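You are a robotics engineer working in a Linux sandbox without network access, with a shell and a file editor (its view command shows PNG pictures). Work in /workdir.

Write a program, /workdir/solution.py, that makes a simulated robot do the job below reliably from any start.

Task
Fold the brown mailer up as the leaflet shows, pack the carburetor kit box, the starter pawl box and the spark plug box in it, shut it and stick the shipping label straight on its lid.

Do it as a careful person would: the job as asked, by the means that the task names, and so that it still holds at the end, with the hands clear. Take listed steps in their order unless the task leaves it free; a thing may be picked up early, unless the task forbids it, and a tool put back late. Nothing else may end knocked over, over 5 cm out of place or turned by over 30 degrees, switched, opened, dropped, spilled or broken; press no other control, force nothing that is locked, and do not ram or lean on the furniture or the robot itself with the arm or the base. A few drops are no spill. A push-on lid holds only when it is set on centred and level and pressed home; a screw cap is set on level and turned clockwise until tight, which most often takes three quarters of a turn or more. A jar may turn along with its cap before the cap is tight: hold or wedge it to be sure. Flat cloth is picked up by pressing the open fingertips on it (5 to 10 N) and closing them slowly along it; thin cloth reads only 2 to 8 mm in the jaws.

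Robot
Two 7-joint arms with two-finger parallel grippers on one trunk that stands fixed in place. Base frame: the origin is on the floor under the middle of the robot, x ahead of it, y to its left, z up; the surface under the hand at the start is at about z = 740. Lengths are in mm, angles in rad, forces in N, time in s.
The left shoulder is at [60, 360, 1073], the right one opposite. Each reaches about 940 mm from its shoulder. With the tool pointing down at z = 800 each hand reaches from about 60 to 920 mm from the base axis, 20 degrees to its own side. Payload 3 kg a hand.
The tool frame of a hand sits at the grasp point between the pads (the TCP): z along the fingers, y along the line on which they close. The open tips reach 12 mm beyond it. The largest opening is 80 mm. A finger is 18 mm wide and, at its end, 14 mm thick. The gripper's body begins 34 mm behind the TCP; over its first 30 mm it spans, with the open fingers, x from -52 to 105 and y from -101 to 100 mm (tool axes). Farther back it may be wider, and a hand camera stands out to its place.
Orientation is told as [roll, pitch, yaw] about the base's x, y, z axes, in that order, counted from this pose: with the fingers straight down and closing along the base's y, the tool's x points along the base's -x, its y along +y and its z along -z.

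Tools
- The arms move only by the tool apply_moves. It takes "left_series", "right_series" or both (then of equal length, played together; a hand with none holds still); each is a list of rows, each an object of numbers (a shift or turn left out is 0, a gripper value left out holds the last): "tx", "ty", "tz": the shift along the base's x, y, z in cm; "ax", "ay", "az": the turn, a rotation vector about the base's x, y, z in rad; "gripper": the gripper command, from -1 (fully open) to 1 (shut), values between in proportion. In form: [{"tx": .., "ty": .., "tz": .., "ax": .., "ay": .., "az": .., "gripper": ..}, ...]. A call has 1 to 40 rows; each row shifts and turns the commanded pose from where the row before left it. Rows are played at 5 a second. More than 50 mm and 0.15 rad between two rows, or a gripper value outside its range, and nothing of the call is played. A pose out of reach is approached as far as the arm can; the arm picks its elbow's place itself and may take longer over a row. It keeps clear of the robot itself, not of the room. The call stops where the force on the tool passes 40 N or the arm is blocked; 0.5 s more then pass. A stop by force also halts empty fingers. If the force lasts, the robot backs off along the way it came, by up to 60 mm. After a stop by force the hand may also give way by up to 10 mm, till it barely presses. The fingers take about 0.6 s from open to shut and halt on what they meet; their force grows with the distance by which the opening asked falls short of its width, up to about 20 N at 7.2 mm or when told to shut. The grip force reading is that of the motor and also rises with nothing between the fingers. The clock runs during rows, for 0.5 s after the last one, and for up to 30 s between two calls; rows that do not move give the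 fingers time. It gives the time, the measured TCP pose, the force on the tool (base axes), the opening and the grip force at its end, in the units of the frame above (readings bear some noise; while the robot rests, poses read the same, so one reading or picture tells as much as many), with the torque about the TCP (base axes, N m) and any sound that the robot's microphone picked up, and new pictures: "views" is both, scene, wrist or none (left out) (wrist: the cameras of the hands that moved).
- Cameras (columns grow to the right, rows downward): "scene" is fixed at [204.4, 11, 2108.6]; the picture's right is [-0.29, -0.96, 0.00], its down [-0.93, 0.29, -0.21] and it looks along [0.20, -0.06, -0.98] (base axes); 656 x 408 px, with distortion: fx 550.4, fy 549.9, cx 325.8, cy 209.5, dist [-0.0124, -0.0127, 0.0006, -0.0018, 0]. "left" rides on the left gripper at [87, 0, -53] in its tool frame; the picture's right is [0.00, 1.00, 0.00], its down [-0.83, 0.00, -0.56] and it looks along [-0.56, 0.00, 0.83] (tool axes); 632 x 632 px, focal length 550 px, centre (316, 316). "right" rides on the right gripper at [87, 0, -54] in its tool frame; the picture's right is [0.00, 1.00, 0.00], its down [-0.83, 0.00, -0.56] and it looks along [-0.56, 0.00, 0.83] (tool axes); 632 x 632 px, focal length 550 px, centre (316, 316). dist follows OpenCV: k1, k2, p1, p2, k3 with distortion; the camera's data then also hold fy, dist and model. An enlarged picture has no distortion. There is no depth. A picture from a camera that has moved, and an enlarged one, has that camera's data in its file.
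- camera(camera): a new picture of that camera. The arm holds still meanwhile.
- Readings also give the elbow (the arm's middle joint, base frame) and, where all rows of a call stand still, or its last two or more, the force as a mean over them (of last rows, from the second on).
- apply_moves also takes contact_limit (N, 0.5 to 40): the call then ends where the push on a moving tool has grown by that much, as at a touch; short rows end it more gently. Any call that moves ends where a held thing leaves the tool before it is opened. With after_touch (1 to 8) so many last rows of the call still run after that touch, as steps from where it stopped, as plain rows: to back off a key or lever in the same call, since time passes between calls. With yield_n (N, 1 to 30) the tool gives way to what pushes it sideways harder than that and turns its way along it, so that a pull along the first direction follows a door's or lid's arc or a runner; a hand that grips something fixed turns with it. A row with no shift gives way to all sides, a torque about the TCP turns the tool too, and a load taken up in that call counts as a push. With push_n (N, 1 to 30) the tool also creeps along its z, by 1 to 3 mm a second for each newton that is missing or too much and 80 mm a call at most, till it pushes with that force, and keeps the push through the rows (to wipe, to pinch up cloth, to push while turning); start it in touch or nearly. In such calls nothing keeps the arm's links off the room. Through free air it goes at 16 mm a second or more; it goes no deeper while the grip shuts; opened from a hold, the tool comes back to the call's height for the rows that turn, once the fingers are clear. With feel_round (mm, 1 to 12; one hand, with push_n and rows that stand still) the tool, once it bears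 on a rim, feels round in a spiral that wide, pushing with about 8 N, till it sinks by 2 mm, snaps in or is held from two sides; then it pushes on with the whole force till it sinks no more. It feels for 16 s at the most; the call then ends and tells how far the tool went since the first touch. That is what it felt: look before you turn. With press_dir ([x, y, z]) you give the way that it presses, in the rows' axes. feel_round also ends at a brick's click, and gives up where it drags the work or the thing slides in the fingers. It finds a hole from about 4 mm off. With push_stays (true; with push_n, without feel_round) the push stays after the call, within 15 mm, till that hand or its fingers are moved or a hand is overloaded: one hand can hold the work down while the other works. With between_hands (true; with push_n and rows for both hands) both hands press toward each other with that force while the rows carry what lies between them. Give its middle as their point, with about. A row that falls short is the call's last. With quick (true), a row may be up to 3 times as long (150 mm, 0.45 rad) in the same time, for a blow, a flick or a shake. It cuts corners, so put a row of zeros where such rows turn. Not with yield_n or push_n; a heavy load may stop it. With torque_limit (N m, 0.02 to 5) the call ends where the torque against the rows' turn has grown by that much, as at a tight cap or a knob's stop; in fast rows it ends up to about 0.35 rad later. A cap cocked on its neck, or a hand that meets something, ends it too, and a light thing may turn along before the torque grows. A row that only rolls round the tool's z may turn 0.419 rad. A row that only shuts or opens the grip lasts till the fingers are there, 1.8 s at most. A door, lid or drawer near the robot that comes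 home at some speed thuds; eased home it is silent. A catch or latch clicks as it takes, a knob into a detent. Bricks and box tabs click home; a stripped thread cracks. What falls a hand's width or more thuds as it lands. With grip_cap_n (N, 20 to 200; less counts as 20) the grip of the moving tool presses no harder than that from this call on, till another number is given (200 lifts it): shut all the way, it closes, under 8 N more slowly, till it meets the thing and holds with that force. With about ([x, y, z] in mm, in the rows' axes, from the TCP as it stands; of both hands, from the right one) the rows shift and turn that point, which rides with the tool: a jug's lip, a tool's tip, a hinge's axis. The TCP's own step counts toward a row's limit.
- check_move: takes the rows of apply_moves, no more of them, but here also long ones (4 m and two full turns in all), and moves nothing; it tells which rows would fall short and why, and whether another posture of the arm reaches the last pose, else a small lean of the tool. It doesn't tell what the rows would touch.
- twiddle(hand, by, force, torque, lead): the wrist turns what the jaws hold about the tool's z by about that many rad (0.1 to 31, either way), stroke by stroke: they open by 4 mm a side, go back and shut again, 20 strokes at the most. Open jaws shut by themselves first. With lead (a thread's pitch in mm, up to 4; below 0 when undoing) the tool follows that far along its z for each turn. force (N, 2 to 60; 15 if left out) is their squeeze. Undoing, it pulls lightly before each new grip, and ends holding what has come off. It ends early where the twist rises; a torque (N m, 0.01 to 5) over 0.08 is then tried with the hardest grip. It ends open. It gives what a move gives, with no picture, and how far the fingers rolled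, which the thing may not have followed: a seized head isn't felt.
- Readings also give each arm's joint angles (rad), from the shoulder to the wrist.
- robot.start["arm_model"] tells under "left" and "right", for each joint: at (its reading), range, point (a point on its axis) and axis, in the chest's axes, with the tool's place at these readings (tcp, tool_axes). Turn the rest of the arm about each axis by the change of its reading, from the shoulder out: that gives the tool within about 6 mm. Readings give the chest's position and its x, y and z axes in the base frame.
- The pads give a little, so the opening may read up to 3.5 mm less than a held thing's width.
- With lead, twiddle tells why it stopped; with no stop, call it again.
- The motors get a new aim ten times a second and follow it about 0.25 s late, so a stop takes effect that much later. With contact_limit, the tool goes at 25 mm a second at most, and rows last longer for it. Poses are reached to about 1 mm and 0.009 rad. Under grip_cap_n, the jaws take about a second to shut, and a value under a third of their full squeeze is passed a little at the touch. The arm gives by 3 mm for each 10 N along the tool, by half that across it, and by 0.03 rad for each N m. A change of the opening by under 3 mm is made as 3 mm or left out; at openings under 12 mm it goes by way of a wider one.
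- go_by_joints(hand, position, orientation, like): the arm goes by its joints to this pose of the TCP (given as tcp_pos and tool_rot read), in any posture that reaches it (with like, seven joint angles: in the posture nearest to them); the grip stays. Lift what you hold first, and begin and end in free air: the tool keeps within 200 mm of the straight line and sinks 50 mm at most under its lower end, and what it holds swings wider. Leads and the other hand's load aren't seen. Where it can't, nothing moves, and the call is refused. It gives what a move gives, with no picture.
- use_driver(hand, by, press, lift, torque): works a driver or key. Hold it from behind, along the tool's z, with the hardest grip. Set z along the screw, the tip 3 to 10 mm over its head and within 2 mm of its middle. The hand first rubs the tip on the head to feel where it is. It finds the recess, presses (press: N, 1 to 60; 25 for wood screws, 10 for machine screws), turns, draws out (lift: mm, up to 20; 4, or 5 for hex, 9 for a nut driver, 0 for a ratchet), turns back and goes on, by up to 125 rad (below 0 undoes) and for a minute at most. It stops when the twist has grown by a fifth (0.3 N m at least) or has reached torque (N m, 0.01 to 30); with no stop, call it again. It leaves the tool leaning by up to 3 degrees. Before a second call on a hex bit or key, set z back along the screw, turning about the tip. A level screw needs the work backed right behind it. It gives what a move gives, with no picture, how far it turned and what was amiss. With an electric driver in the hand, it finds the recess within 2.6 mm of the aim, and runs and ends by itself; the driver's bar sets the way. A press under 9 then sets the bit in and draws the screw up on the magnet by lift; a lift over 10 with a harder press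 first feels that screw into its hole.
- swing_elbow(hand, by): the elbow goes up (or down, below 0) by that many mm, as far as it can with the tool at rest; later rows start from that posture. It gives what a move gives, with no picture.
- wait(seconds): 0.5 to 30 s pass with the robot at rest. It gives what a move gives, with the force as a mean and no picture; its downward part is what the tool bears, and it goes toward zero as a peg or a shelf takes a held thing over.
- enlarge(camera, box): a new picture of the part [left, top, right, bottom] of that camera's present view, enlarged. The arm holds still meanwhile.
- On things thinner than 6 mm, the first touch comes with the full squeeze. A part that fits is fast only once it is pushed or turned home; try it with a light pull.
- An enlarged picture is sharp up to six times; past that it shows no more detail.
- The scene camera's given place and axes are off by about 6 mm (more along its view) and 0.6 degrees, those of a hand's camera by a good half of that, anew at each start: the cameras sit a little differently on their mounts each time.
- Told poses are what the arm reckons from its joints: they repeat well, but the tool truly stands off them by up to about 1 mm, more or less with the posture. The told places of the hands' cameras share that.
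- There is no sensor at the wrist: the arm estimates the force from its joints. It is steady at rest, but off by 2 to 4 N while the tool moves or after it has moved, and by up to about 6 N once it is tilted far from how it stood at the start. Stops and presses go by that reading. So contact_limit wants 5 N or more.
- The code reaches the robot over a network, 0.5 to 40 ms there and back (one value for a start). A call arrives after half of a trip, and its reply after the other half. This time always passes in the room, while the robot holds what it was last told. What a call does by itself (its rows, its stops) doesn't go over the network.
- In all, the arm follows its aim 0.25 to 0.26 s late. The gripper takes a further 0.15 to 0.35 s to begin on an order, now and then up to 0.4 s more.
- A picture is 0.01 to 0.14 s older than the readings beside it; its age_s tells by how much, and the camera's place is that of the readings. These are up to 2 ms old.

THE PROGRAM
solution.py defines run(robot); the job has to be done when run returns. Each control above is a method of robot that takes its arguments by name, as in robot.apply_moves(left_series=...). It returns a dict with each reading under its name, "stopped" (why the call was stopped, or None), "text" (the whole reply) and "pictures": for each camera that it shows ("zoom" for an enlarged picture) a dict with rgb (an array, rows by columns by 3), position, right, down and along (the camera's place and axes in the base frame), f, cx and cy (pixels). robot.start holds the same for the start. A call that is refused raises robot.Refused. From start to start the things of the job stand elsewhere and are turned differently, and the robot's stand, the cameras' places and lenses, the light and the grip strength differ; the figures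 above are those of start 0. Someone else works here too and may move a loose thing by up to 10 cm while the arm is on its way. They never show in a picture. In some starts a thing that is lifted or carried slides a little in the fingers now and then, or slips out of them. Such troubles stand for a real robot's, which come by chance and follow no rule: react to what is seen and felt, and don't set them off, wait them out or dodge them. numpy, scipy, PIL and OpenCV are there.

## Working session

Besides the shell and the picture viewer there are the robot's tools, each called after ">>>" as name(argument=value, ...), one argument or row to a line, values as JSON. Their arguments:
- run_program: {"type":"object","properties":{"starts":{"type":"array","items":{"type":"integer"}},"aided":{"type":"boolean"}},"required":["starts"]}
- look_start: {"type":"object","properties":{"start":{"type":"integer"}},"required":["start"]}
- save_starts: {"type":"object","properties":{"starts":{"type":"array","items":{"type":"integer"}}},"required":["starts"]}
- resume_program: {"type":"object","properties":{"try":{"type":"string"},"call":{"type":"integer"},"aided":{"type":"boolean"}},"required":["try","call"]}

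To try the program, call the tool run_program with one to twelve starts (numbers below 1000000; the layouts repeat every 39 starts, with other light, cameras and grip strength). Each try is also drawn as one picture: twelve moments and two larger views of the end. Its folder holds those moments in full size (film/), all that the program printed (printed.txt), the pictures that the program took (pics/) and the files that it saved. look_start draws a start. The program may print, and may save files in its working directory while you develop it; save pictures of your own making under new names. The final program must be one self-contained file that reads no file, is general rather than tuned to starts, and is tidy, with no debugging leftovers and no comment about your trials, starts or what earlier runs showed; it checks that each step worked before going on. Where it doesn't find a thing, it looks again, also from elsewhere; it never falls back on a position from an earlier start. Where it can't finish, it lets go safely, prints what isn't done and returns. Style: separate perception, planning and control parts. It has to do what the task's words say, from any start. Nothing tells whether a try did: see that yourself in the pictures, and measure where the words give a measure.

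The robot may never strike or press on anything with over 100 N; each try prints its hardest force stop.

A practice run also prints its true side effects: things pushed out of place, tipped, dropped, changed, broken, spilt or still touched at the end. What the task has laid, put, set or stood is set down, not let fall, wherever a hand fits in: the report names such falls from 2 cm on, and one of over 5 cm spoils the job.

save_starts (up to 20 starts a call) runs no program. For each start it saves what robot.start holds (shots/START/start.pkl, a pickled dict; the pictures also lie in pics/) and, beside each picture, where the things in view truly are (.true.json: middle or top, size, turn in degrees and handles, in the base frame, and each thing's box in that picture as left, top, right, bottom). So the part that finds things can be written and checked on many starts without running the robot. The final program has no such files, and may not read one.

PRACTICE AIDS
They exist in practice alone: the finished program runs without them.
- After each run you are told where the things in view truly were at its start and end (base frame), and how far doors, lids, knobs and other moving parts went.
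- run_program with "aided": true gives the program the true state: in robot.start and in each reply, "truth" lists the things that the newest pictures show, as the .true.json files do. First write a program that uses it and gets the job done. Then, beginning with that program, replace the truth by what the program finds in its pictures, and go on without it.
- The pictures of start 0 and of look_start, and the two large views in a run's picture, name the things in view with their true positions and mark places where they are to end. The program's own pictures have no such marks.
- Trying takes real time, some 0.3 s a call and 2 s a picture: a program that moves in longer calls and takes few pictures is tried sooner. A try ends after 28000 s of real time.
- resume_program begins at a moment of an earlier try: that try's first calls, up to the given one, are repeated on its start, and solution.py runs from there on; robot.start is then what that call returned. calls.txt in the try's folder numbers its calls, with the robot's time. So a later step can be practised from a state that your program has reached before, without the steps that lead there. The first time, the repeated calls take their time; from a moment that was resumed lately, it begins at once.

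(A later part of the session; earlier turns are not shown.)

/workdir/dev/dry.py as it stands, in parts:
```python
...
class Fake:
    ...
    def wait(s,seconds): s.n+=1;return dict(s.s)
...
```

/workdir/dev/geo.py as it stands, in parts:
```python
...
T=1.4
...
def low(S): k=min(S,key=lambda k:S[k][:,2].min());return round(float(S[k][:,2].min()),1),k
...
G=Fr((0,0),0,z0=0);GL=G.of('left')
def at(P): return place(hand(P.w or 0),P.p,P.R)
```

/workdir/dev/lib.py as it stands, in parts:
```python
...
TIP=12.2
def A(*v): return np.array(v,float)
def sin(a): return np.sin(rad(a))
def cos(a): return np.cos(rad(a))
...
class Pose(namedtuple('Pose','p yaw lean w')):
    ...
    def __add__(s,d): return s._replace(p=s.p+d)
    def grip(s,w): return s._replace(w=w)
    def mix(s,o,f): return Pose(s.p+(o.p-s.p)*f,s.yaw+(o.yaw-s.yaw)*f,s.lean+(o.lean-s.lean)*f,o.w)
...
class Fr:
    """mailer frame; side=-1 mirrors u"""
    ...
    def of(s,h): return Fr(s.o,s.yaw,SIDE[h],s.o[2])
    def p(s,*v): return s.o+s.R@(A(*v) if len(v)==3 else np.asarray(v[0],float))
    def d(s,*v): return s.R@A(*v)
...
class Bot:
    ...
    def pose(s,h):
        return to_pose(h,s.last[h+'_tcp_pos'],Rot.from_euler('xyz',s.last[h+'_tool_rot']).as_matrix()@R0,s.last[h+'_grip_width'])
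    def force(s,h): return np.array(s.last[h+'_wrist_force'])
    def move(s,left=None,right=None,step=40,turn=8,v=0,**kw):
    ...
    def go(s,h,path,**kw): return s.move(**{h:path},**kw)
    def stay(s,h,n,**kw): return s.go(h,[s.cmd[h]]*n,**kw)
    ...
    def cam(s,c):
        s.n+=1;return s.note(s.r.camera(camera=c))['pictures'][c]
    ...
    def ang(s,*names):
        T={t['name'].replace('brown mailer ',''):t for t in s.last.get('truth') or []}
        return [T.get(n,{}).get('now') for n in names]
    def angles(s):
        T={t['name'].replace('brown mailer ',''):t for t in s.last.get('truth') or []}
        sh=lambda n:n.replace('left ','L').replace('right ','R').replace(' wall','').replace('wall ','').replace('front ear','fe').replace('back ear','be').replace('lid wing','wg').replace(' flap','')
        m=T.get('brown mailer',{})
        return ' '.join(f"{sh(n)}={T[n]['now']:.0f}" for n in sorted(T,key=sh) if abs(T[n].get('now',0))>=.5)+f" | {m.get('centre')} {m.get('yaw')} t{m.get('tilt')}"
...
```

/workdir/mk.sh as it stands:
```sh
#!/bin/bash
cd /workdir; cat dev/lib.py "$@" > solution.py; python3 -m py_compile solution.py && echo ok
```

```bash
cd /workdir; ls runs/002_start1 runs/002_start1/pics runs/004_start4/pics runs/005_start4/pics | head -60; cat tools/sheet.py tools/pic.py
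```

```text
runs/002_start1:
pics

runs/002_start1/pics:
000_left.json
000_left.png
000_right.json
000_right.png
000_scene.json
000_scene.png

runs/004_start4/pics:
000_left.json
000_left.png
000_right.json
000_right.png
000_scene.json
000_scene.png
001_scene.json
001_scene.png
002_zoom.json
002_zoom.png
003_zoom.json
003_zoom.png
004_zoom.json
004_zoom.png
005_zoom.json
005_zoom.png
006_zoom.json
006_zoom.png
007_zoom.json
007_zoom.png
008_zoom.json
008_zoom.png

runs/005_start4/pics:
000_left.json
000_left.png
000_right.json
000_right.png
000_scene.json
000_scene.png
002_right.json
002_right.png
004_zoom.json
004_zoom.png
005_zoom.json
005_zoom.png
006_zoom.json
006_zoom.png
007_zoom.json
007_zoom.png
011_left.json
011_left.png
011_scene.json
011_scene.png
012_right.json
012_right.png
012_scene.json
012_scene.png
import sys,cv2,numpy as np
def sheet(files,out,cols,w=None,labels=None):
    ims=[cv2.imread(f) if isinstance(f,str) else f for f in files]
    if w: ims=[cv2.resize(i,(w,int(i.shape[0]*w/i.shape[1])),interpolation=cv2.INTER_AREA) for i in ims]
    H=max(i.shape[0] for i in ims);W=max(i.shape[1] for i in ims)
    rows=(len(ims)+cols-1)//cols
    S=np.zeros((rows*H,cols*W,3),np.uint8)
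    for k,i in enumerate(ims):
        i=i.copy()
        if labels: cv2.putText(i,str(labels[k]),(4,18),0,0.6,(0,255,255),2)
        S[k//cols*H:k//cols*H+i.shape[0],k%cols*W:k%cols*W+i.shape[1]]=i
    cv2.imwrite(out,S)
if __name__=='__main__':
    out=sys.argv[1];cols=int(sys.argv[2]);w=int(sys.argv[3]);fs=sys.argv[4:]
    sheet(fs,out,cols,w or None,[f.split('/')[-1][:-4] for f in fs])
import sys,json,cv2,numpy as np
sys.path.insert(0,'/workdir/dev')
from lib import *
def load(f):
    c={k:(np.array(v) if isinstance(v,list) else v) for k,v in json.load(open(f[:-4]+'.json')).items()}
    c['rgb']=cv2.imread(f)[...,::-1];return c
def rectify(c,o,ex,ey,xr,yr,s):
    u,v=np.meshgrid(np.arange(xr[0],xr[1],1/s),np.arange(yr[1],yr[0],-1/s))
    P=o+u[...,None]*ex+v[...,None]*ey
    q=project(c,P).astype(np.float32)
    return cv2.remap(np.ascontiguousarray(c['rgb'][...,::-1]),q[...,0]-.5,q[...,1]-.5,cv2.INTER_CUBIC)
```

```bash
cd /workdir; python3 tools/sheet.py v/a.png 2 700 runs/005_start4/pics/00[4-7]_zoom.png
```

```text
(no output)
```

View /workdir/v/a.png

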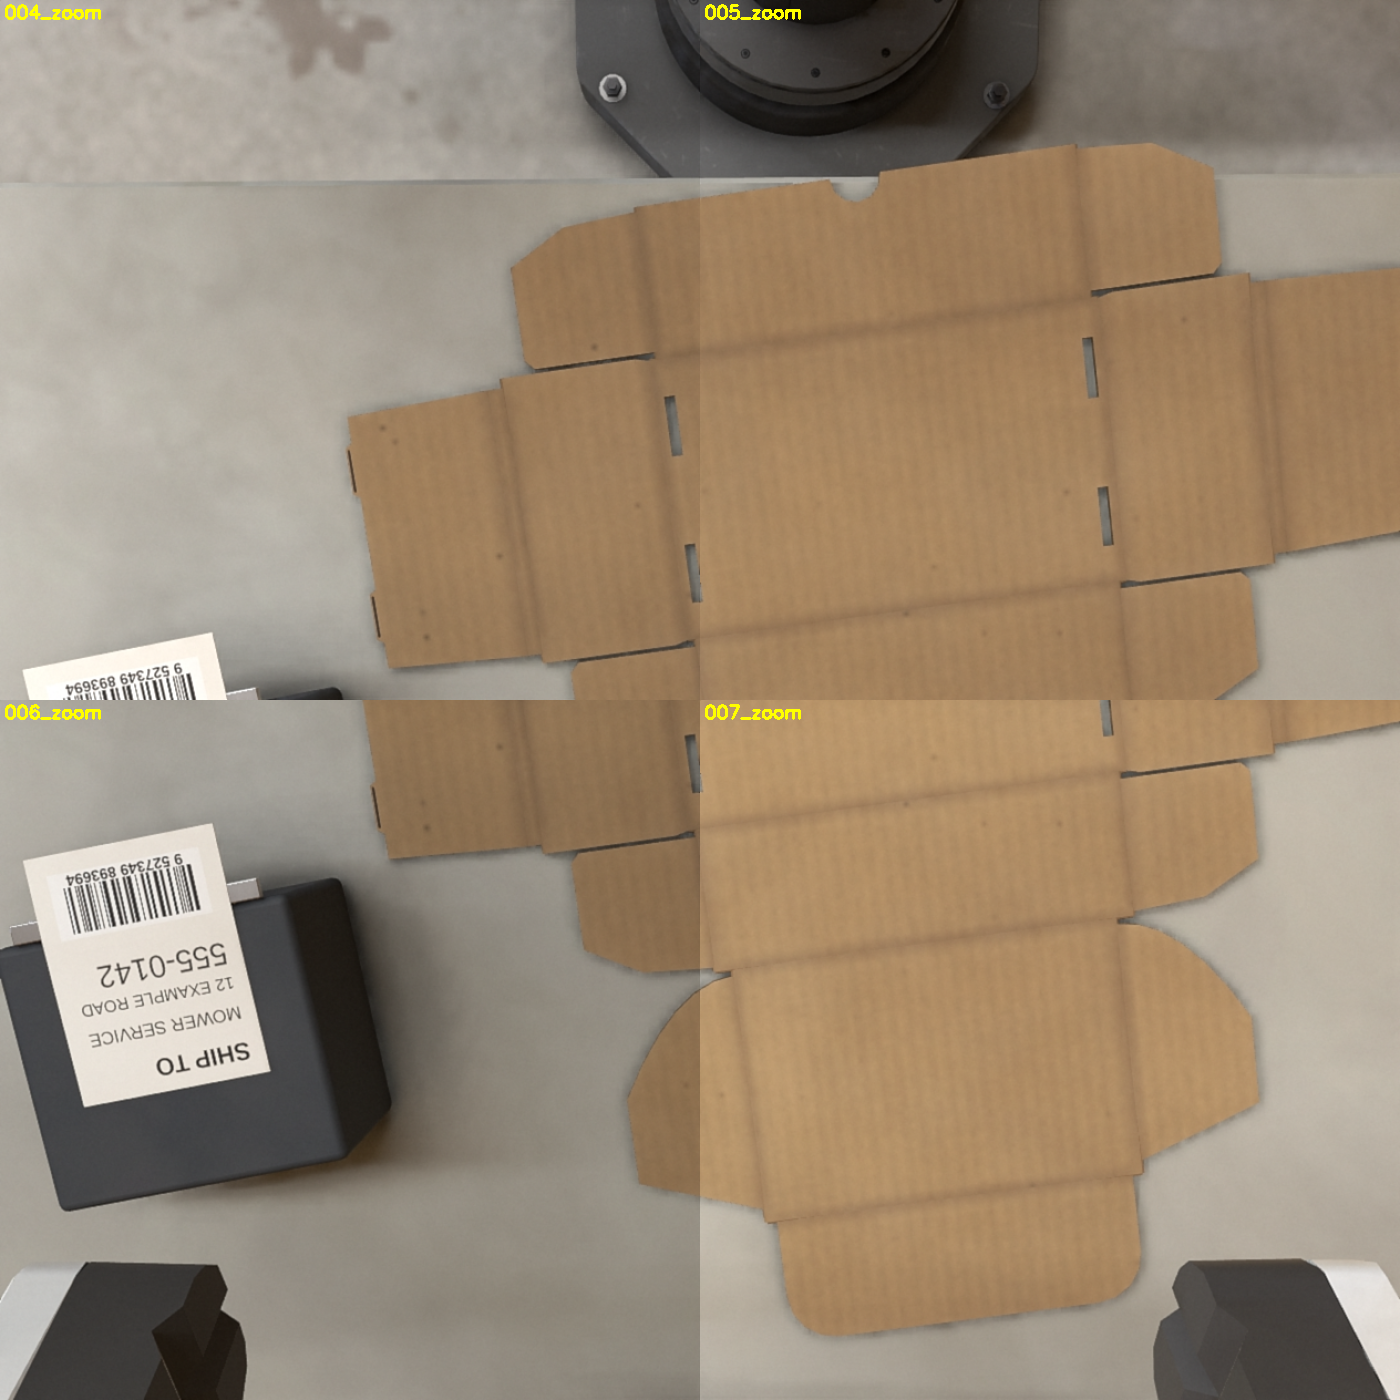

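```bash
cd /workdir; python3 tools/sheet.py v/a.png 2 700 runs/004_start4/pics/00[2-5]_zoom.png
```

```text
(no output)
```

View /workdir/v/a.png

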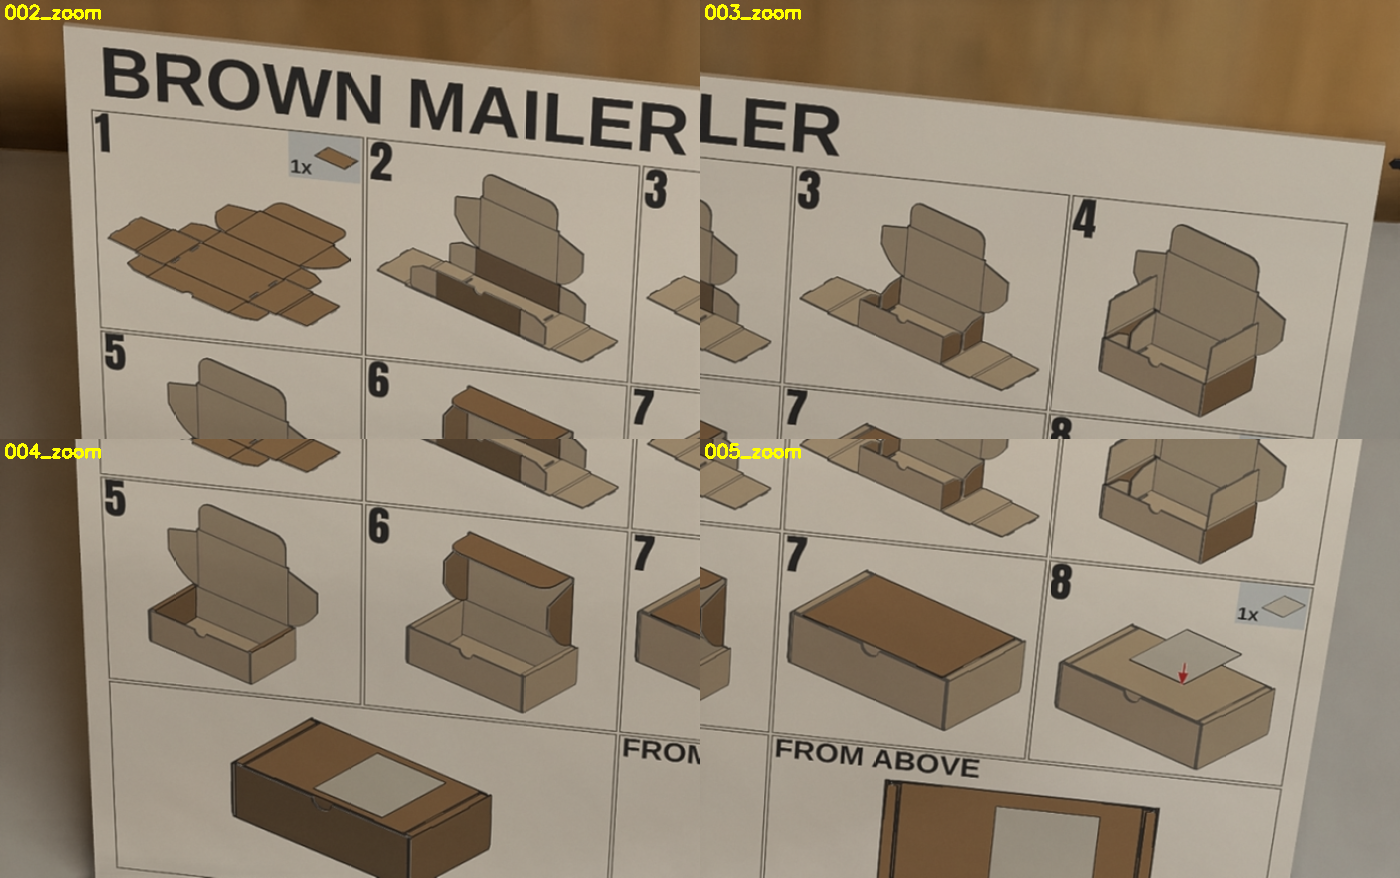

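```bash
cd /workdir; cat > dev/com.py <<'E'
def here(b):
    m=b.T['brown mailer'];return Fr(m['centre'],m['yaw'])
def rep(b,tag,h=None,cam=None):
    if cam: b.cam(cam)
    F=here(b)
    print(f'#{b.n} {tag}:',b.angles(),*[f"{k[0]}F={F.of(k).R.T@b.force(k)}" for k in([h] if h else [])])
def park(b,h):
    F=here(b).of(h);b.go(h,[b.cmd[h]+F.d(0,0,12),b.cmd[h]+F.d(110,0,80),F(260,-40,200,45)])
def hold(b,h,n,u,v,t,lean,w=0):
    F=here(b).of(h);b.go(h,[F(u,v,120,t,lean,w),F(u,v,40,t,lean,w)],step=30);b.go(h,F(u,v,9,t,lean,w),step=12)
    b.stay(h,10,push_n=n,push_stays=True,press_dir=[0,0,-1])
def catch(b,h,F,pt,out,t,over=7):
    """closed finger against the edge; returns mk(d,z,lam)"""
    out=A(*out);o3=F.d(*out,0)
    def mk(d,z,lam=0):
        P=F(*(A(*pt)+out*d),z,t,out*lam);s=np.sign(P.R[:,0]@o3)
        return P+P.R[:,0]*s*9
    b.go(h,[mk(14,80),mk(14,25)],step=30);b.go(h,mk(9,4),step=8)
    b.go(h,mk(8,-3),step=2,contact_limit=5);z0=(b.pose(h).p-mk(8,0).p)[2]
    b.go(h,[mk(8,z0+2.5),mk(4,z0+1.5)],step=3);c=A(0,0,z0+1.5-(b.pose(h).p-mk(4,0).p)[2])
    zt=z0+.4
    b.go(h,mk(-over/2,zt)+c,step=4);dz=(b.pose(h).p-mk(0,0).p)[2];c[2]+=np.clip(zt-dz,-1,1)
    b.go(h,mk(-over,zt)+c,step=4);e=b.pose(h).p-mk(0,0).p
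    print(f'catch table {z0:.1f} z {dz:.1f} {e[2]:.1f} d {e@o3:.1f} N {b.force(h)@o3:.0f}')
    return mk
E
cat > dev/f1.py <<'E'
def job(b):
    F=here(b);L=F.of('left')
    b.move(left=L(200,-120,200,0),right=F(200,10,200,0,(15,0)))
    hold(b,'right',24,-5,45,180,(21,10));h='left'
    mk=catch(b,h,here(b).of(h),(26,-126.3),(0,-1),0)
    R=64.6
    for th,pre,lam,st in((9,7,0,3),(18,6,0,4),(27,6,0,5),(36,6,0,5),(45,7,0,5),(55,12,0,5),(65,20,0,5)):
        b.go(h,mk(-R+(R-pre)*cos(th),(R-pre*.3)*sin(th)-(pre-6)*.8,lam),step=st,views='wrist');rep(b,f'th{th} tipz {b.pose(h).p[2]-752.2:.1f}',h)
E
./mk.sh dev/com.py dev/f1.py; python3 dev/dry.py 24
```

```text
ok
   DRY call 13: {'arms': (22.91, 1)}
   DRY call 14: {'arms': (18.28, 1)}
   DRY call 15: {'arms': (12.52, 1)}
   DRY call 16: {'arms': (4.05, 2)}
   DRY call 17: {'arms': (-4.51, 2)}
dry done 17 calls {'right': [0.28, 0.71, 0.3, 1.98, 0.46, 0.5, -3.06], 'left': [0.49, 0.4, 0.24, 2.4, -0.27, 0.36, 0.99]}
```

>>> run_program(
  starts=[24],
  aided=true,
)

```text
start 24: the program ran to its end; ended at 25 s after 16 calls; force stops 0; side effects: po box is still touched; picture: runs/030_start24/film.png
truly, at the start (base frame, mm): brown mailer middle [501.0, -9.0, 741.0], turned -89.0 degrees; carburetor kit box middle [618.0, 336.0, 748.0], turned 94.0 degrees; brown mailer inside top [505.0, -9.0, 743.0], turned -89.0 degrees; starter pawl box middle [731.0, 319.0, 748.0], turned 43.0 degrees; spark plug box middle [448.0, 355.0, 751.0], turned -173.0 degrees; shipping label middle [490.0, -388.0, 815.0], turned -67.0 degrees; brown mailer right outer wall middle [504.0, -140.0, 741.0], turned to 0.0 degrees (shut 90.0, open 0.0); brown mailer right back ear middle [596.0, -130.0, 741.0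], turned to 0.0 degrees (shut 90.0, open 0.0); brown mailer right wall top middle [505.0, -176.0, 741.0], turned to 0.0 degrees (shut 90.0, open 0.0); brown mailer left inner wall middle [496.0, 193.0, 741.0], turned to 0.0 degrees (shut 90.0, open 0.0); brown mailer right inner wall middle [505.0, -211.0, 741.0], turned to 0.0 degrees (shut 90.0, open 0.0); brown mailer back wall middle [595.0, -7.0, 741.0], turned to -0.0 degrees (shut 90.0, open 0.0); brown mailer left wall top middle [497.0, 158.0, 741.0], turned to 0.0 degrees (shut 90.0, open 0.0); brown mailer right lid wing middle [691.0, -116.0, 741.0], turned to 0.0 degrees (shut 90.0, open 0.0); brown mailer front wall middle [407.0, -11.0, 741.0], turned to 0.0 degrees (shut 90.0, open 0.0); brown mailer left outer wall middle [498.0, 122.0, 741.0], turned to 0.0 degrees (shut 90.0, open 0.0)
truly, at the end (base frame, mm): brown mailer middle [504.0, -9.0, 742.0], turned -89.0 degrees; carburetor kit box middle [618.0, 336.0, 748.0], turned 94.0 degrees; brown mailer inside top [508.0, -9.0, 743.0], turned -89.0 degrees; starter pawl box middle [731.0, 319.0, 748.0], turned 43.0 degrees; spark plug box middle [448.0, 355.0, 751.0], turned -173.0 degrees; shipping label middle [490.0, -388.0, 815.0], turned -67.0 degrees; brown mailer back wall middle [598.0, -7.0, 741.0], turned to 0.0 degrees (shut 90.0, open 0.0); brown mailer front wall middle [410.0, -10.0, 742.0], turned to 0.8 degrees (shut 90.0, open 0.0); brown mailer left front ear middle [410.0, 112.0, 742.0], turned to -0.1 degrees (shut 90.0, open 0.0); brown mailer left back ear middle [595.0, 115.0, 742.0], turned to 0.0 degrees (shut 90.0, open 0.0); brown mailer left outer wall middle [502.0, 122.0, 742.0], turned to 0.0 degrees (shut 90.0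, open 0.0); brown mailer lid middle [691.0, -6.0, 742.0], turned to 0.0 degrees (shut 90.0, open 0.0); brown mailer right front ear middle [413.0, -133.0, 742.0], turned to -0.1 degrees (shut 90.0, open 0.0); brown mailer left wall top middle [502.0, 158.0, 742.0], turned to -0.0 degrees (shut 90.0, open 0.0); brown mailer left lid wing middle [690.0, 105.0, 742.0], turned to 0.0 degrees (shut 90.0, open 0.0); brown mailer right lid wing middle [693.0, -117.0, 742.0], turned to 0.0 degrees (shut 90.0, open 0.0)
truly, parts that move: brown mailer right outer wall turns from 90 (shut) to 0 (open) degrees: 0 at the start, 0 to 0.1 on the way, 0 at the end; brown mailer right back ear turns from 90 (shut) to 0 (open) degrees: 0 at the start, 0 to 0 on the way, 0 at the end; brown mailer right wall top turns from 90 (shut) to 0 (open) degrees: 0 at the start, 0 to 0 on the way, -0 at the end; brown mailer left inner wall turns from 90 (shut) to 0 (open) degrees: 0 at the start, 0 to 0 on the way, 0 at the end; brown mailer right inner wall turns from 90 (shut) to 0 (open) degrees: 0 at the start, 0 to 0 on the way, 0 at the end; brown mailer back wall turns from 90 (shut) to 0 (open) degrees: -0 at the start, -0 to 1 on the way, 0 at the end; brown mailer left wall top turns from 90 (shut) to 0 (open) degrees: 0 at the start, 0 to 0 on the way, -0 at the end; brown mailer right lid wing turns from 90 (shut) to 0 (open) degrees: 0 at the start, 0 to 0 on the way, 0 at the end
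catch table -0.1 z 0.3 0.4 d -3.7 N 11
#11 th9 tipz 6.9: back=1 front=3 | [504.0, -9.0, 743.0] -89.0 t1 lF=[ 2.9 -9.6  0.5]
#12 th18 tipz 19.3: front=1 | [504.0, -9.0, 742.0] -89.0 t0 lF=[0.8 1.  1.3]
#13 th27 tipz 28.5: front=1 | [504.0, -9.0, 742.0] -89.0 t0 lF=[-0.7  0.4  0.6]
#14 th36 tipz 37.1: front=1 | [504.0, -9.0, 742.0] -89.0 t0 lF=[-0.   1.1 -0.1]
#15 th45 tipz 43.7: front=1 | [504.0, -9.0, 742.0] -89.0 t0 lF=[-0.5  1.7 -0.9]
#16 t=25.0 L p=[395.9  15.6 796.6] e=[-3.8  0.4 -0.8] F=[ 0.3 -0.3  0. ] w=0.0 q=[ 0.4  0.4  0.4  2.4 -0.4  0.4  1.1]  left hand out of reach, approached as far as the arm can: row 3 (row 3: the arm would meet the other arm; short by 4.0 mm and 0.0 rad)
ENDED None
```

```bash
cd /workdir; cat > dev/f1.py <<'E'
def job(b):
    F=here(b);L=F.of('left')
    b.move(left=L(200,-120,200,0),right=F(200,10,200,0,(15,0)))
    hold(b,'right',24,-5,40,180,(24,12));h='left';rep(b,'held','right','right')
    mk=catch(b,h,here(b).of(h),(30,-126.3),(0,-1),0);F=here(b).of(h);o3=F.d(0,-1,0)
    for i in range(16):
        N=b.force(h)@o3
        b.go(h,b.cmd[h]+2.5*Z+o3*np.clip((N-11)*.3-.05*i,-2,1),step=3,views='wrist');e=b.pose(h).p-mk(0,0).p;c=b.cmd[h].p-mk(0,0).p;a=b.ang('front wall')[0]
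        print(f'cmd d {c@o3:.1f} z {c[2]:.1f} | d {e@o3:.1f} z {e[2]:.1f} N {b.force(h)@o3:.1f} Fz {b.force(h)[2]:.1f} th {a} corner z {1.4+64.6*sin(a)-1.4*cos(a):.1f} d {64.6*cos(a)+1.4*sin(a)-64.6:.1f}',b.T['brown mailer']['centre'],b.ang('back wall'),b.force('right'))
        if b.force(h)@o3<2:break
E
./mk.sh dev/com.py dev/f1.py
```

```text
ok
```

>>> run_program(
  starts=[24],
  aided=true,
)

```text
start 24: the program ran to its end; ended at 22 s after 15 calls; force stops 0; side effects: po box is still touched; picture: runs/031_start24/film.png
truly, at the start (base frame, mm): brown mailer middle [501.0, -9.0, 741.0], turned -89.0 degrees; carburetor kit box middle [618.0, 336.0, 748.0], turned 94.0 degrees; brown mailer inside top [505.0, -9.0, 743.0], turned -89.0 degrees; starter pawl box middle [731.0, 319.0, 748.0], turned 43.0 degrees; spark plug box middle [448.0, 355.0, 751.0], turned -173.0 degrees; shipping label middle [490.0, -388.0, 815.0], turned -67.0 degrees; brown mailer right outer wall middle [504.0, -140.0, 741.0], turned to 0.0 degrees (shut 90.0, open 0.0); brown mailer right back ear middle [596.0, -130.0, 741.0], turned to 0.0 degrees (shut 90.0, open 0.0); brown mailer right wall top middle [505.0, -176.0, 741.0], turned to 0.0 degrees (shut 90.0, open 0.0); brown mailer left inner wall middle [496.0, 193.0, 741.0], turned to 0.0 degrees (shut 90.0, open 0.0); brown mailer right inner wall middle [505.0, -211.0, 741.0], turned to 0.0 degrees (shut 90.0, open 0.0); brown mailer back wall middle [595.0, -7.0, 741.0], turned to -0.0 degrees (shut 90.0, open 0.0); brown mailer left wall top middle [497.0, 158.0, 741.0], turned to 0.0 degrees (shut 90.0, open 0.0); brown mailer right lid wing middle [691.0, -116.0, 741.0], turned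 to 0.0 degrees (shut 90.0, open 0.0); brown mailer front wall middle [407.0, -11.0, 741.0], turned to 0.0 degrees (shut 90.0, open 0.0); brown mailer left outer wall middle [498.0, 122.0, 741.0], turned to 0.0 degrees (shut 90.0, open 0.0)
truly, at the end (base frame, mm): brown mailer middle [506.0, -9.0, 741.0], turned -89.0 degrees; carburetor kit box middle [618.0, 336.0, 748.0], turned 94.0 degrees; brown mailer inside top [510.0, -9.0, 743.0], turned -89.0 degrees; starter pawl box middle [731.0, 319.0, 748.0], turned 43.0 degrees; spark plug box middle [448.0, 355.0, 751.0], turned -173.0 degrees; shipping label middle [490.0, -388.0, 815.0], turned -67.0 degrees; brown mailer front wall middle [412.0, -10.0, 742.0], turned to 0.3 degrees (shut 90.0, open 0.0); brown mailer back wall middle [600.0, -8.0, 742.0], turned to 0.0 degrees (shut 90.0, open 0.0); brown mailer left front ear middle [412.0, 113.0, 742.0], turned to -0.0 degrees (shut 90.0, open 0.0); brown mailer left back ear middle [597.0, 115.0, 742.0], turned to 0.0 degrees (shut 90.0, open 0.0); brown mailer left outer wall middle [504.0, 122.0, 742.0], turned to 0.0 degrees (shut 90.0, open 0.0); brown mailer right outer wall middle [507.0, -140.0, 742.0], turned to 0.0 degrees (shut 90.0, open 0.0); brown mailer lid middle [692.0, -7.0, 742.0], turned to -0.0 degrees (shut 90.0, open 0.0); brown mailer right front ear middle [414.0, -132.0, 742.0], turned to -0.0 degrees (shut 90.0, open 0.0); brown mailer left wall top middle [504.0, 158.0, 742.0], turned to -0.0 degrees (shut 90.0, open 0.0); brown mailer left lid wing middle [692.0, 104.0, 742.0], turned to 0.0 degrees (shut 90.0, open 0.0)
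truly, parts that move: brown mailer right outer wall turns from 90 (shut) to 0 (open) degrees: 0 at the start, 0 to 0 on the way, 0 at the end; brown mailer right back ear turns from 90 (shut) to 0 (open) degrees: 0 at the start, 0 to 0 on the way, 0 at the end; brown mailer right wall top turns from 90 (shut) to 0 (open) degrees: 0 at the start, 0 to 0 on the way, -0 at the end; brown mailer left inner wall turns from 90 (shut) to 0 (open) degrees: 0 at the start, 0 to 0 on the way, -0 at the end; brown mailer right inner wall turns from 90 (shut) to 0 (open) degrees: 0 at the start, 0 to 0 on the way, 0 at the end; brown mailer back wall turns from 90 (shut) to 0 (open) degrees: -0 at the start, -0 to 0.1 on the way, 0 at the end; brown mailer left wall top turns from 90 (shut) to 0 (open) degrees: 0 at the start, 0 to 0 on the way, -0 at the end; brown mailer right lid wing turns from 90 (shut) to 0 (open) degrees: 0 at the start, 0 to 0 on the way, 0 at the end
#5 held:  | [501.0, -9.0, 741.0] -89.0 t0 rF=[ 4.3 -8.9 23.1]
catch table 0.1 z 0.3 0.2 d -3.8 N 8
cmd d -7.9 z 3.4 | d -4.6 z 1.8 N 5.8 Fz 0.2 th 1.6 corner z 1.8 d 0.0 [505.0, -9.0, 742.0] [0.0] [-1.6 -2.1 22.3]
cmd d -9.5 z 5.9 | d -5.1 z 3.6 N 10.0 Fz -0.5 th 3.1 corner z 3.5 d -0.0 [505.0, -9.0, 742.0] [0.0] [-3.1 -2.8 25. ]
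cmd d -9.9 z 8.4 | d -5.2 z 6.3 N 9.3 Fz -0.2 th 5.1 corner z 5.7 d -0.1 [505.0, -9.0, 742.0] [0.1] [-2.9 -2.4 24.6]
cmd d -10.5 z 10.9 | d -11.6 z 10.4 N -1.1 Fz 0.1 th 0.3 corner z 0.3 d 0.0 [506.0, -9.0, 741.0] [0.0] [-3.2 -2.5 25. ]
```

```bash
cd /workdir; cat > dev/f1.py <<'E'
def job(b):
    F=here(b);L=F.of('left');h='right'
    b.move(left=L(260,-40,200,45),right=F(200,-120,120,0))
    def probe(u,v,t,lean,w,at,z0=0):
        P=lambda z:F(u,v,z0+z,t,lean,w,at)
        b.go(h,[b.cmd[h]+15*Z,P(22)],step=20);b.go(h,P(4),step=8);b.go(h,P(-6),step=2,contact_limit=5)
        f=b.force(h)[2];p=b.pose(h);e=(p.p+p.R@A(*at))[2]-740
        b.go(h,b.cmd[h]-3*Z,step=1.5);p=b.pose(h);e2=(p.p+p.R@A(*at))[2]-740
        print(f'lean {lean} w {w} at {at}: z {e:.2f} F {f:.0f} | z {e2:.2f} F {b.force(h)[2]:.0f}')
    probe(200,-110,0,(0,0),0,(0,0,TIP))
    probe(200,0,0,(0,0),0,(0,0,TIP),2.8)
    for a in(4,10,20,30,45):probe(200,-115,0,(0,a),0,(-9,0,TIP))
    for a in(4,10,20):probe(200,-115,0,(a,0),0,(0,-13.3,TIP))
    for a in(4,10,20):probe(200,-115,0,(-a,0),0,(0,13.3,TIP))
E
./mk.sh dev/com.py dev/f1.py; python3 - <<'E'
import sys;sys.path.insert(0,'dev')
from geo import *
for lean,a in(((0,20),(-9,0,TIP)),((20,0),(0,-13.3,TIP)),((-20,0),(0,13.3,TIP))):print(low(at(G(0,0,0,0,lean,0,a))))
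E
python3 dev/dry.py 24
```

```text
ok
(0.0, 'f+')
(0.0, 'f-')
(0.0, 'f+')Traceback (most recent call last):
  File "/workdir/dev/dry.py", line 71, in <module>
    f=Fake(int(sys.argv[1]),st);g['run'](f);print('dry done',f.n,'calls',{h:f.arm[h].q.round(2).tolist() for h in SIDE})
                                ~~~~~~~~^^^
  File "<string>", line 101, in run
  File "<string>", line 137, in job
  File "<string>", line 135, in probe
ValueError: setting an array element with a sequence. The requested array has an inhomogeneous shape after 1 dimensions. The detected shape was (4,) + inhomogeneous part.
```

>>> run_program(
  starts=[24],
  aided=true,
)

```text
start 24: the program crashed; ended at 6 s after 4 calls; force stops 0; side effects: none; picture: runs/032_start24/film.png
truly, at the start (base frame, mm): brown mailer middle [501.0, -9.0, 741.0], turned -89.0 degrees; carburetor kit box middle [618.0, 336.0, 748.0], turned 94.0 degrees; brown mailer inside top [505.0, -9.0, 743.0], turned -89.0 degrees; starter pawl box middle [731.0, 319.0, 748.0], turned 43.0 degrees; spark plug box middle [448.0, 355.0, 751.0], turned -173.0 degrees; shipping label middle [490.0, -388.0, 815.0], turned -67.0 degrees; brown mailer right outer wall middle [504.0, -140.0, 741.0], turned to 0.0 degrees (shut 90.0, open 0.0); brown mailer right back ear middle [596.0, -130.0, 741.0], turned to 0.0 degrees (shut 90.0, open 0.0); brown mailer right wall top middle [505.0, -176.0, 741.0], turned to 0.0 degrees (shut 90.0, open 0.0); brown mailer left inner wall middle [496.0, 193.0, 741.0], turned to 0.0 degrees (shut 90.0, open 0.0); brown mailer right inner wall middle [505.0, -211.0, 741.0], turned to 0.0 degrees (shut 90.0, open 0.0); brown mailer back wall middle [595.0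, -7.0, 741.0], turned to -0.0 degrees (shut 90.0, open 0.0); brown mailer left wall top middle [497.0, 158.0, 741.0], turned to 0.0 degrees (shut 90.0, open 0.0); brown mailer right lid wing middle [691.0, -116.0, 741.0], turned to 0.0 degrees (shut 90.0, open 0.0); brown mailer front wall middle [407.0, -11.0, 741.0], turned to 0.0 degrees (shut 90.0, open 0.0); brown mailer left outer wall middle [498.0, 122.0, 741.0], turned to 0.0 degrees (shut 90.0, open 0.0)
truly, at the end (base frame, mm): brown mailer middle [501.0, -9.0, 741.0], turned -89.0 degrees; carburetor kit box middle [618.0, 336.0, 748.0], turned 94.0 degrees; brown mailer inside top [505.0, -9.0, 743.0], turned -89.0 degrees; starter pawl box middle [731.0, 319.0, 748.0], turned 43.0 degrees; spark plug box middle [448.0, 355.0, 751.0], turned -173.0 degrees; shipping label middle [490.0, -388.0, 815.0], turned -67.0 degrees; brown mailer right front ear middle [411.0, -134.0, 741.0], turned to -0.0 degrees (shut 90.0, open 0.0); brown mailer right inner wall middle [505.0, -211.0, 741.0], turned to 0.0 degrees (shut 90.0, open 0.0); brown mailer right wall top middle [505.0, -176.0, 741.0], turned to 0.0 degrees (shut 90.0, open 0.0); brown mailer right outer wall middle [504.0, -140.0, 741.0], turned to 0.0 degrees (shut 90.0, open 0.0); brown mailer front wall middle [407.0, -11.0, 741.0], turned to 0.0 degrees (shut 90.0, open 0.0); label feeder middle [520.0, -376.0, 777.0], turned -67.0 degrees; brown mailer right back ear middle [596.0, -130.0, 741.0], turned to 0.0 degrees (shut 90.0, open 0.0); brown mailer left inner wall middle [496.0, 193.0, 741.0], turned to 0.0 degrees (shut 90.0, open 0.0); brown mailer left wall top middle [497.0, 158.0, 741.0], turned to 0.0 degrees (shut 90.0, open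 0.0); brown mailer left outer wall middle [498.0, 122.0, 741.0], turned to 0.0 degrees (shut 90.0, open 0.0)
truly, parts that move: brown mailer right outer wall turns from 90 (shut) to 0 (open) degrees: 0 at the start, 0 to 0 on the way, 0 at the end; brown mailer right back ear turns from 90 (shut) to 0 (open) degrees: 0 at the start, 0 to 0 on the way, 0 at the end; brown mailer right wall top turns from 90 (shut) to 0 (open) degrees: 0 at the start, 0 to 0 on the way, 0 at the end; brown mailer left inner wall turns from 90 (shut) to 0 (open) degrees: 0 at the start, 0 to 0 on the way, 0 at the end; brown mailer right inner wall turns from 90 (shut) to 0 (open) degrees: 0 at the start, 0 to 0 on the way, 0 at the end; brown mailer back wall turns from 90 (shut) to 0 (open) degrees: -0 at the start, -0 to -0 on the way, -0 at the end; brown mailer left wall top turns from 90 (shut) to 0 (open) degrees: 0 at the start, 0 to 0 on the way, 0 at the end; brown mailer right lid wing turns from 90 (shut) to 0 (open) degrees: 0 at the start, 0 to 0 on the way, 0 at the end
Traceback (most recent call last):
  File "solution.py", line 101, in run
    try: job(b)
         ~~~^^^
  File "solution.py", line 137, in job
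    probe(200,-110,0,(0,0),0,(0,0,TIP))
    ~~~~~^^^^^^^^^^^^^^^^^^^^^^^^^^^^^^
  File "solution.py", line 135, in probe
    b.go(h,b.cmd[h]-3*Z,step=1.5);p=b.pose(h);e2=(p.p+p.R@A(*at))[2]-740
           ~~~~~~~~^~~~
ValueError: setting an array element with a sequence. The requested array has an inhomogeneous shape after 1 dimensions. The detected shape was (4,) + inhomogeneous part.
```

```bash
cd /workdir; sed -i 's/    def grip(s,w): return s._replace(w=w)/    def __sub__(s,d): return s._replace(p=s.p-d)\n&/' dev/lib.py; ./mk.sh dev/com.py dev/f1.py; python3 dev/dry.py 24 | tail -3
```

```text
ok
   DRY call 52: {'right body table': (7.1, 4)}
   DRY call 53: {'right body table': (4.1, 1)}
dry done 53 calls {'right': [0.98, 0.41, -0.47, 2.67, -0.42, 0.3, 0.93], 'left': [0.2, -0.22, 0.07, 2.66, 0.02, 0.7, -0.51]}
```

>>> run_program(
  starts=[24],
  aided=true,
)

```text
start 24: the program ran to its end; ended at 64 s after 53 calls; force stops 0; side effects: none; picture: runs/033_start24/film.png
truly, at the start (base frame, mm): brown mailer middle [501.0, -9.0, 741.0], turned -89.0 degrees; carburetor kit box middle [618.0, 336.0, 748.0], turned 94.0 degrees; brown mailer inside top [505.0, -9.0, 743.0], turned -89.0 degrees; starter pawl box middle [731.0, 319.0, 748.0], turned 43.0 degrees; spark plug box middle [448.0, 355.0, 751.0], turned -173.0 degrees; shipping label middle [490.0, -388.0, 815.0], turned -67.0 degrees; brown mailer right outer wall middle [504.0, -140.0, 741.0], turned to 0.0 degrees (shut 90.0, open 0.0); brown mailer right back ear middle [596.0, -130.0, 741.0], turned to 0.0 degrees (shut 90.0, open 0.0); brown mailer right wall top middle [505.0, -176.0, 741.0], turned to 0.0 degrees (shut 90.0, open 0.0); brown mailer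 left inner wall middle [496.0, 193.0, 741.0], turned to 0.0 degrees (shut 90.0, open 0.0); brown mailer right inner wall middle [505.0, -211.0, 741.0], turned to 0.0 degrees (shut 90.0, open 0.0); brown mailer back wall middle [595.0, -7.0, 741.0], turned to -0.0 degrees (shut 90.0, open 0.0); brown mailer left wall top middle [497.0, 158.0, 741.0], turned to 0.0 degrees (shut 90.0, open 0.0); brown mailer right lid wing middle [691.0, -116.0, 741.0], turned to 0.0 degrees (shut 90.0, open 0.0); brown mailer front wall middle [407.0, -11.0, 741.0], turned to 0.0 degrees (shut 90.0, open 0.0); brown mailer left outer wall middle [498.0, 122.0, 741.0], turned to 0.0 degrees (shut 90.0, open 0.0)
truly, at the end (base frame, mm): brown mailer middle [501.0, -9.0, 742.0], turned -89.0 degrees; carburetor kit box middle [618.0, 336.0, 748.0], turned 94.0 degrees; brown mailer inside top [505.0, -9.0, 743.0], turned -89.0 degrees; starter pawl box middle [731.0, 319.0, 748.0], turned 43.0 degrees; spark plug box middle [448.0, 355.0, 751.0], turned -173.0 degrees; shipping label middle [490.0, -388.0, 815.0], turned -67.0 degrees; brown mailer right front ear middle [411.0, -134.0, 742.0], turned to -0.0 degrees (shut 90.0, open 0.0); brown mailer right inner wall middle [505.0, -211.0, 741.0], turned to 0.0 degrees (shut 90.0, open 0.0); brown mailer right wall top middle [505.0, -176.0, 742.0], turned to -0.0 degrees (shut 90.0, open 0.0); brown mailer right outer wall middle [504.0, -140.0, 742.0], turned to -0.0 degrees (shut 90.0, open 0.0); label feeder middle [520.0, -376.0, 777.0], turned -67.0 degrees; brown mailer front wall middle [407.0, -11.0, 742.0], turned to 0.0 degrees (shut 90.0, open 0.0); brown mailer left inner wall middle [496.0, 193.0, 742.0], turned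 to -0.0 degrees (shut 90.0, open 0.0); brown mailer right back ear middle [596.0, -130.0, 742.0], turned to -0.0 degrees (shut 90.0, open 0.0); brown mailer left wall top middle [497.0, 158.0, 742.0], turned to -0.0 degrees (shut 90.0, open 0.0); brown mailer left outer wall middle [498.0, 122.0, 742.0], turned to 0.0 degrees (shut 90.0, open 0.0)
truly, parts that move: brown mailer right outer wall turns from 90 (shut) to 0 (open) degrees: 0 at the start, 0 to 0 on the way, -0 at the end; brown mailer right back ear turns from 90 (shut) to 0 (open) degrees: 0 at the start, 0 to 0 on the way, -0 at the end; brown mailer right wall top turns from 90 (shut) to 0 (open) degrees: 0 at the start, 0 to 0 on the way, -0 at the end; brown mailer left inner wall turns from 90 (shut) to 0 (open) degrees: 0 at the start, 0 to 0 on the way, -0 at the end; brown mailer right inner wall turns from 90 (shut) to 0 (open) degrees: 0 at the start, 0 to 0 on the way, 0 at the end; brown mailer back wall turns from 90 (shut) to 0 (open) degrees: -0 at the start, -0 to -0 on the way, -0 at the end; brown mailer left wall top turns from 90 (shut) to 0 (open) degrees: 0 at the start, 0 to 0 on the way, -0 at the end; brown mailer right lid wing turns from 90 (shut) to 0 (open) degrees: 0 at the start, 0 to 0 on the way, 0 at the end
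lean (0, 0) w 0 at (0, 0, 12.2): z 0.10 F 0 | z 0.10 F 9
lean (0, 0) w 0 at (0, 0, 12.2): z 3.00 F 1 | z 2.90 F 8
lean (0, 4) w 0 at (-9, 0, 12.2): z 0.00 F 0 | z 0.02 F 10
lean (0, 10) w 0 at (-9, 0, 12.2): z 0.03 F 0 | z -0.05 F 10
lean (0, 20) w 0 at (-9, 0, 12.2): z -0.05 F 1 | z -0.05 F 11
lean (0, 30) w 0 at (-9, 0, 12.2): z -0.07 F 1 | z -0.07 F 11
lean (0, 45) w 0 at (-9, 0, 12.2): z -0.19 F 2 | z -0.19 F 12
lean (4, 0) w 0 at (0, -13.3, 12.2): z 0.22 F -0 | z 0.15 F 9
lean (10, 0) w 0 at (0, -13.3, 12.2): z 0.01 F 1 | z -0.01 F 9
lean (20, 0) w 0 at (0, -13.3, 12.2): z 0.15 F 1 | z 0.05 F 10
lean (-4, 0) w 0 at (0, 13.3, 12.2): z -0.08 F 1 | z -0.14 F 10
lean (-10, 0) w 0 at (0, 13.3, 12.2): z 0.42 F 1 | z 0.36 F 10
lean (-20, 0) w 0 at (0, 13.3, 12.2): z 0.30 F 0 | z 0.20 F 10
```

```bash
cd /workdir; cat > dev/f1.py <<'E'
def job(b):
    F=here(b);L=F.of('left')
    b.move(left=L(200,-120,200,0),right=F(200,10,200,0,(15,0)))
    hold(b,'right',24,-5,36,180,(24,12));h='left';rep(b,'held','right','right')
    for k in range(3):
        mk=catch(b,h,here(b).of(h),(30,-126.3),(0,-1),0,over=9);F=here(b).of(h);o3=F.d(0,-1,0)
        def pr(tag):
            e=b.pose(h).p-mk(0,0).p;c=b.cmd[h].p-mk(0,0).p;a=b.ang('front wall')[0]
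            print(f'{tag} t {b.last["clock"]} cmd d {c@o3:.1f} z {c[2]:.1f} | d {e@o3:.1f} z {e[2]:.1f} N {b.force(h)@o3:.1f} Fz {b.force(h)[2]:.1f} th {a} cz {1.4+64.6*sin(a)-1.4*cos(a):.1f}',b.T['brown mailer']['centre'],b.ang('back wall'))
        if k==0:
            b.go(h,b.cmd[h]+6*Z-o3,step=3,views='wrist');pr('up')
            for i in range(3):b.wait(2);b.cam(h);pr('wait')
            for i in range(10):
                b.go(h,b.cmd[h]+1.2*Z-.3*o3,views='wrist');pr('up')
                if b.force(h)@o3<2:break
        else:
            b.go(h,[b.cmd[h]+10*Z-2*o3,b.cmd[h]+20*Z-6*o3,b.cmd[h]+30*Z-12*o3],step=(4,12)[k-1],views='wrist');pr('fast')
        b.go(h,[mk(12,30)],views='wrist');pr('off')
E
./mk.sh dev/com.py dev/f1.py; python3 dev/dry.py 24 | tail -3
```

```text
ok
   DRY call 3: {'right body table': (5.0, 2)}
   DRY call 4: {'right body table': (5.0, 0)}
dry done 36 calls {'right': [0.27, 0.71, 0.3, 1.99, 0.57, 0.53, -3.16], 'left': [0.58, 0.37, 0.22, 2.53, -0.3, 0.27, 1.1]}
```

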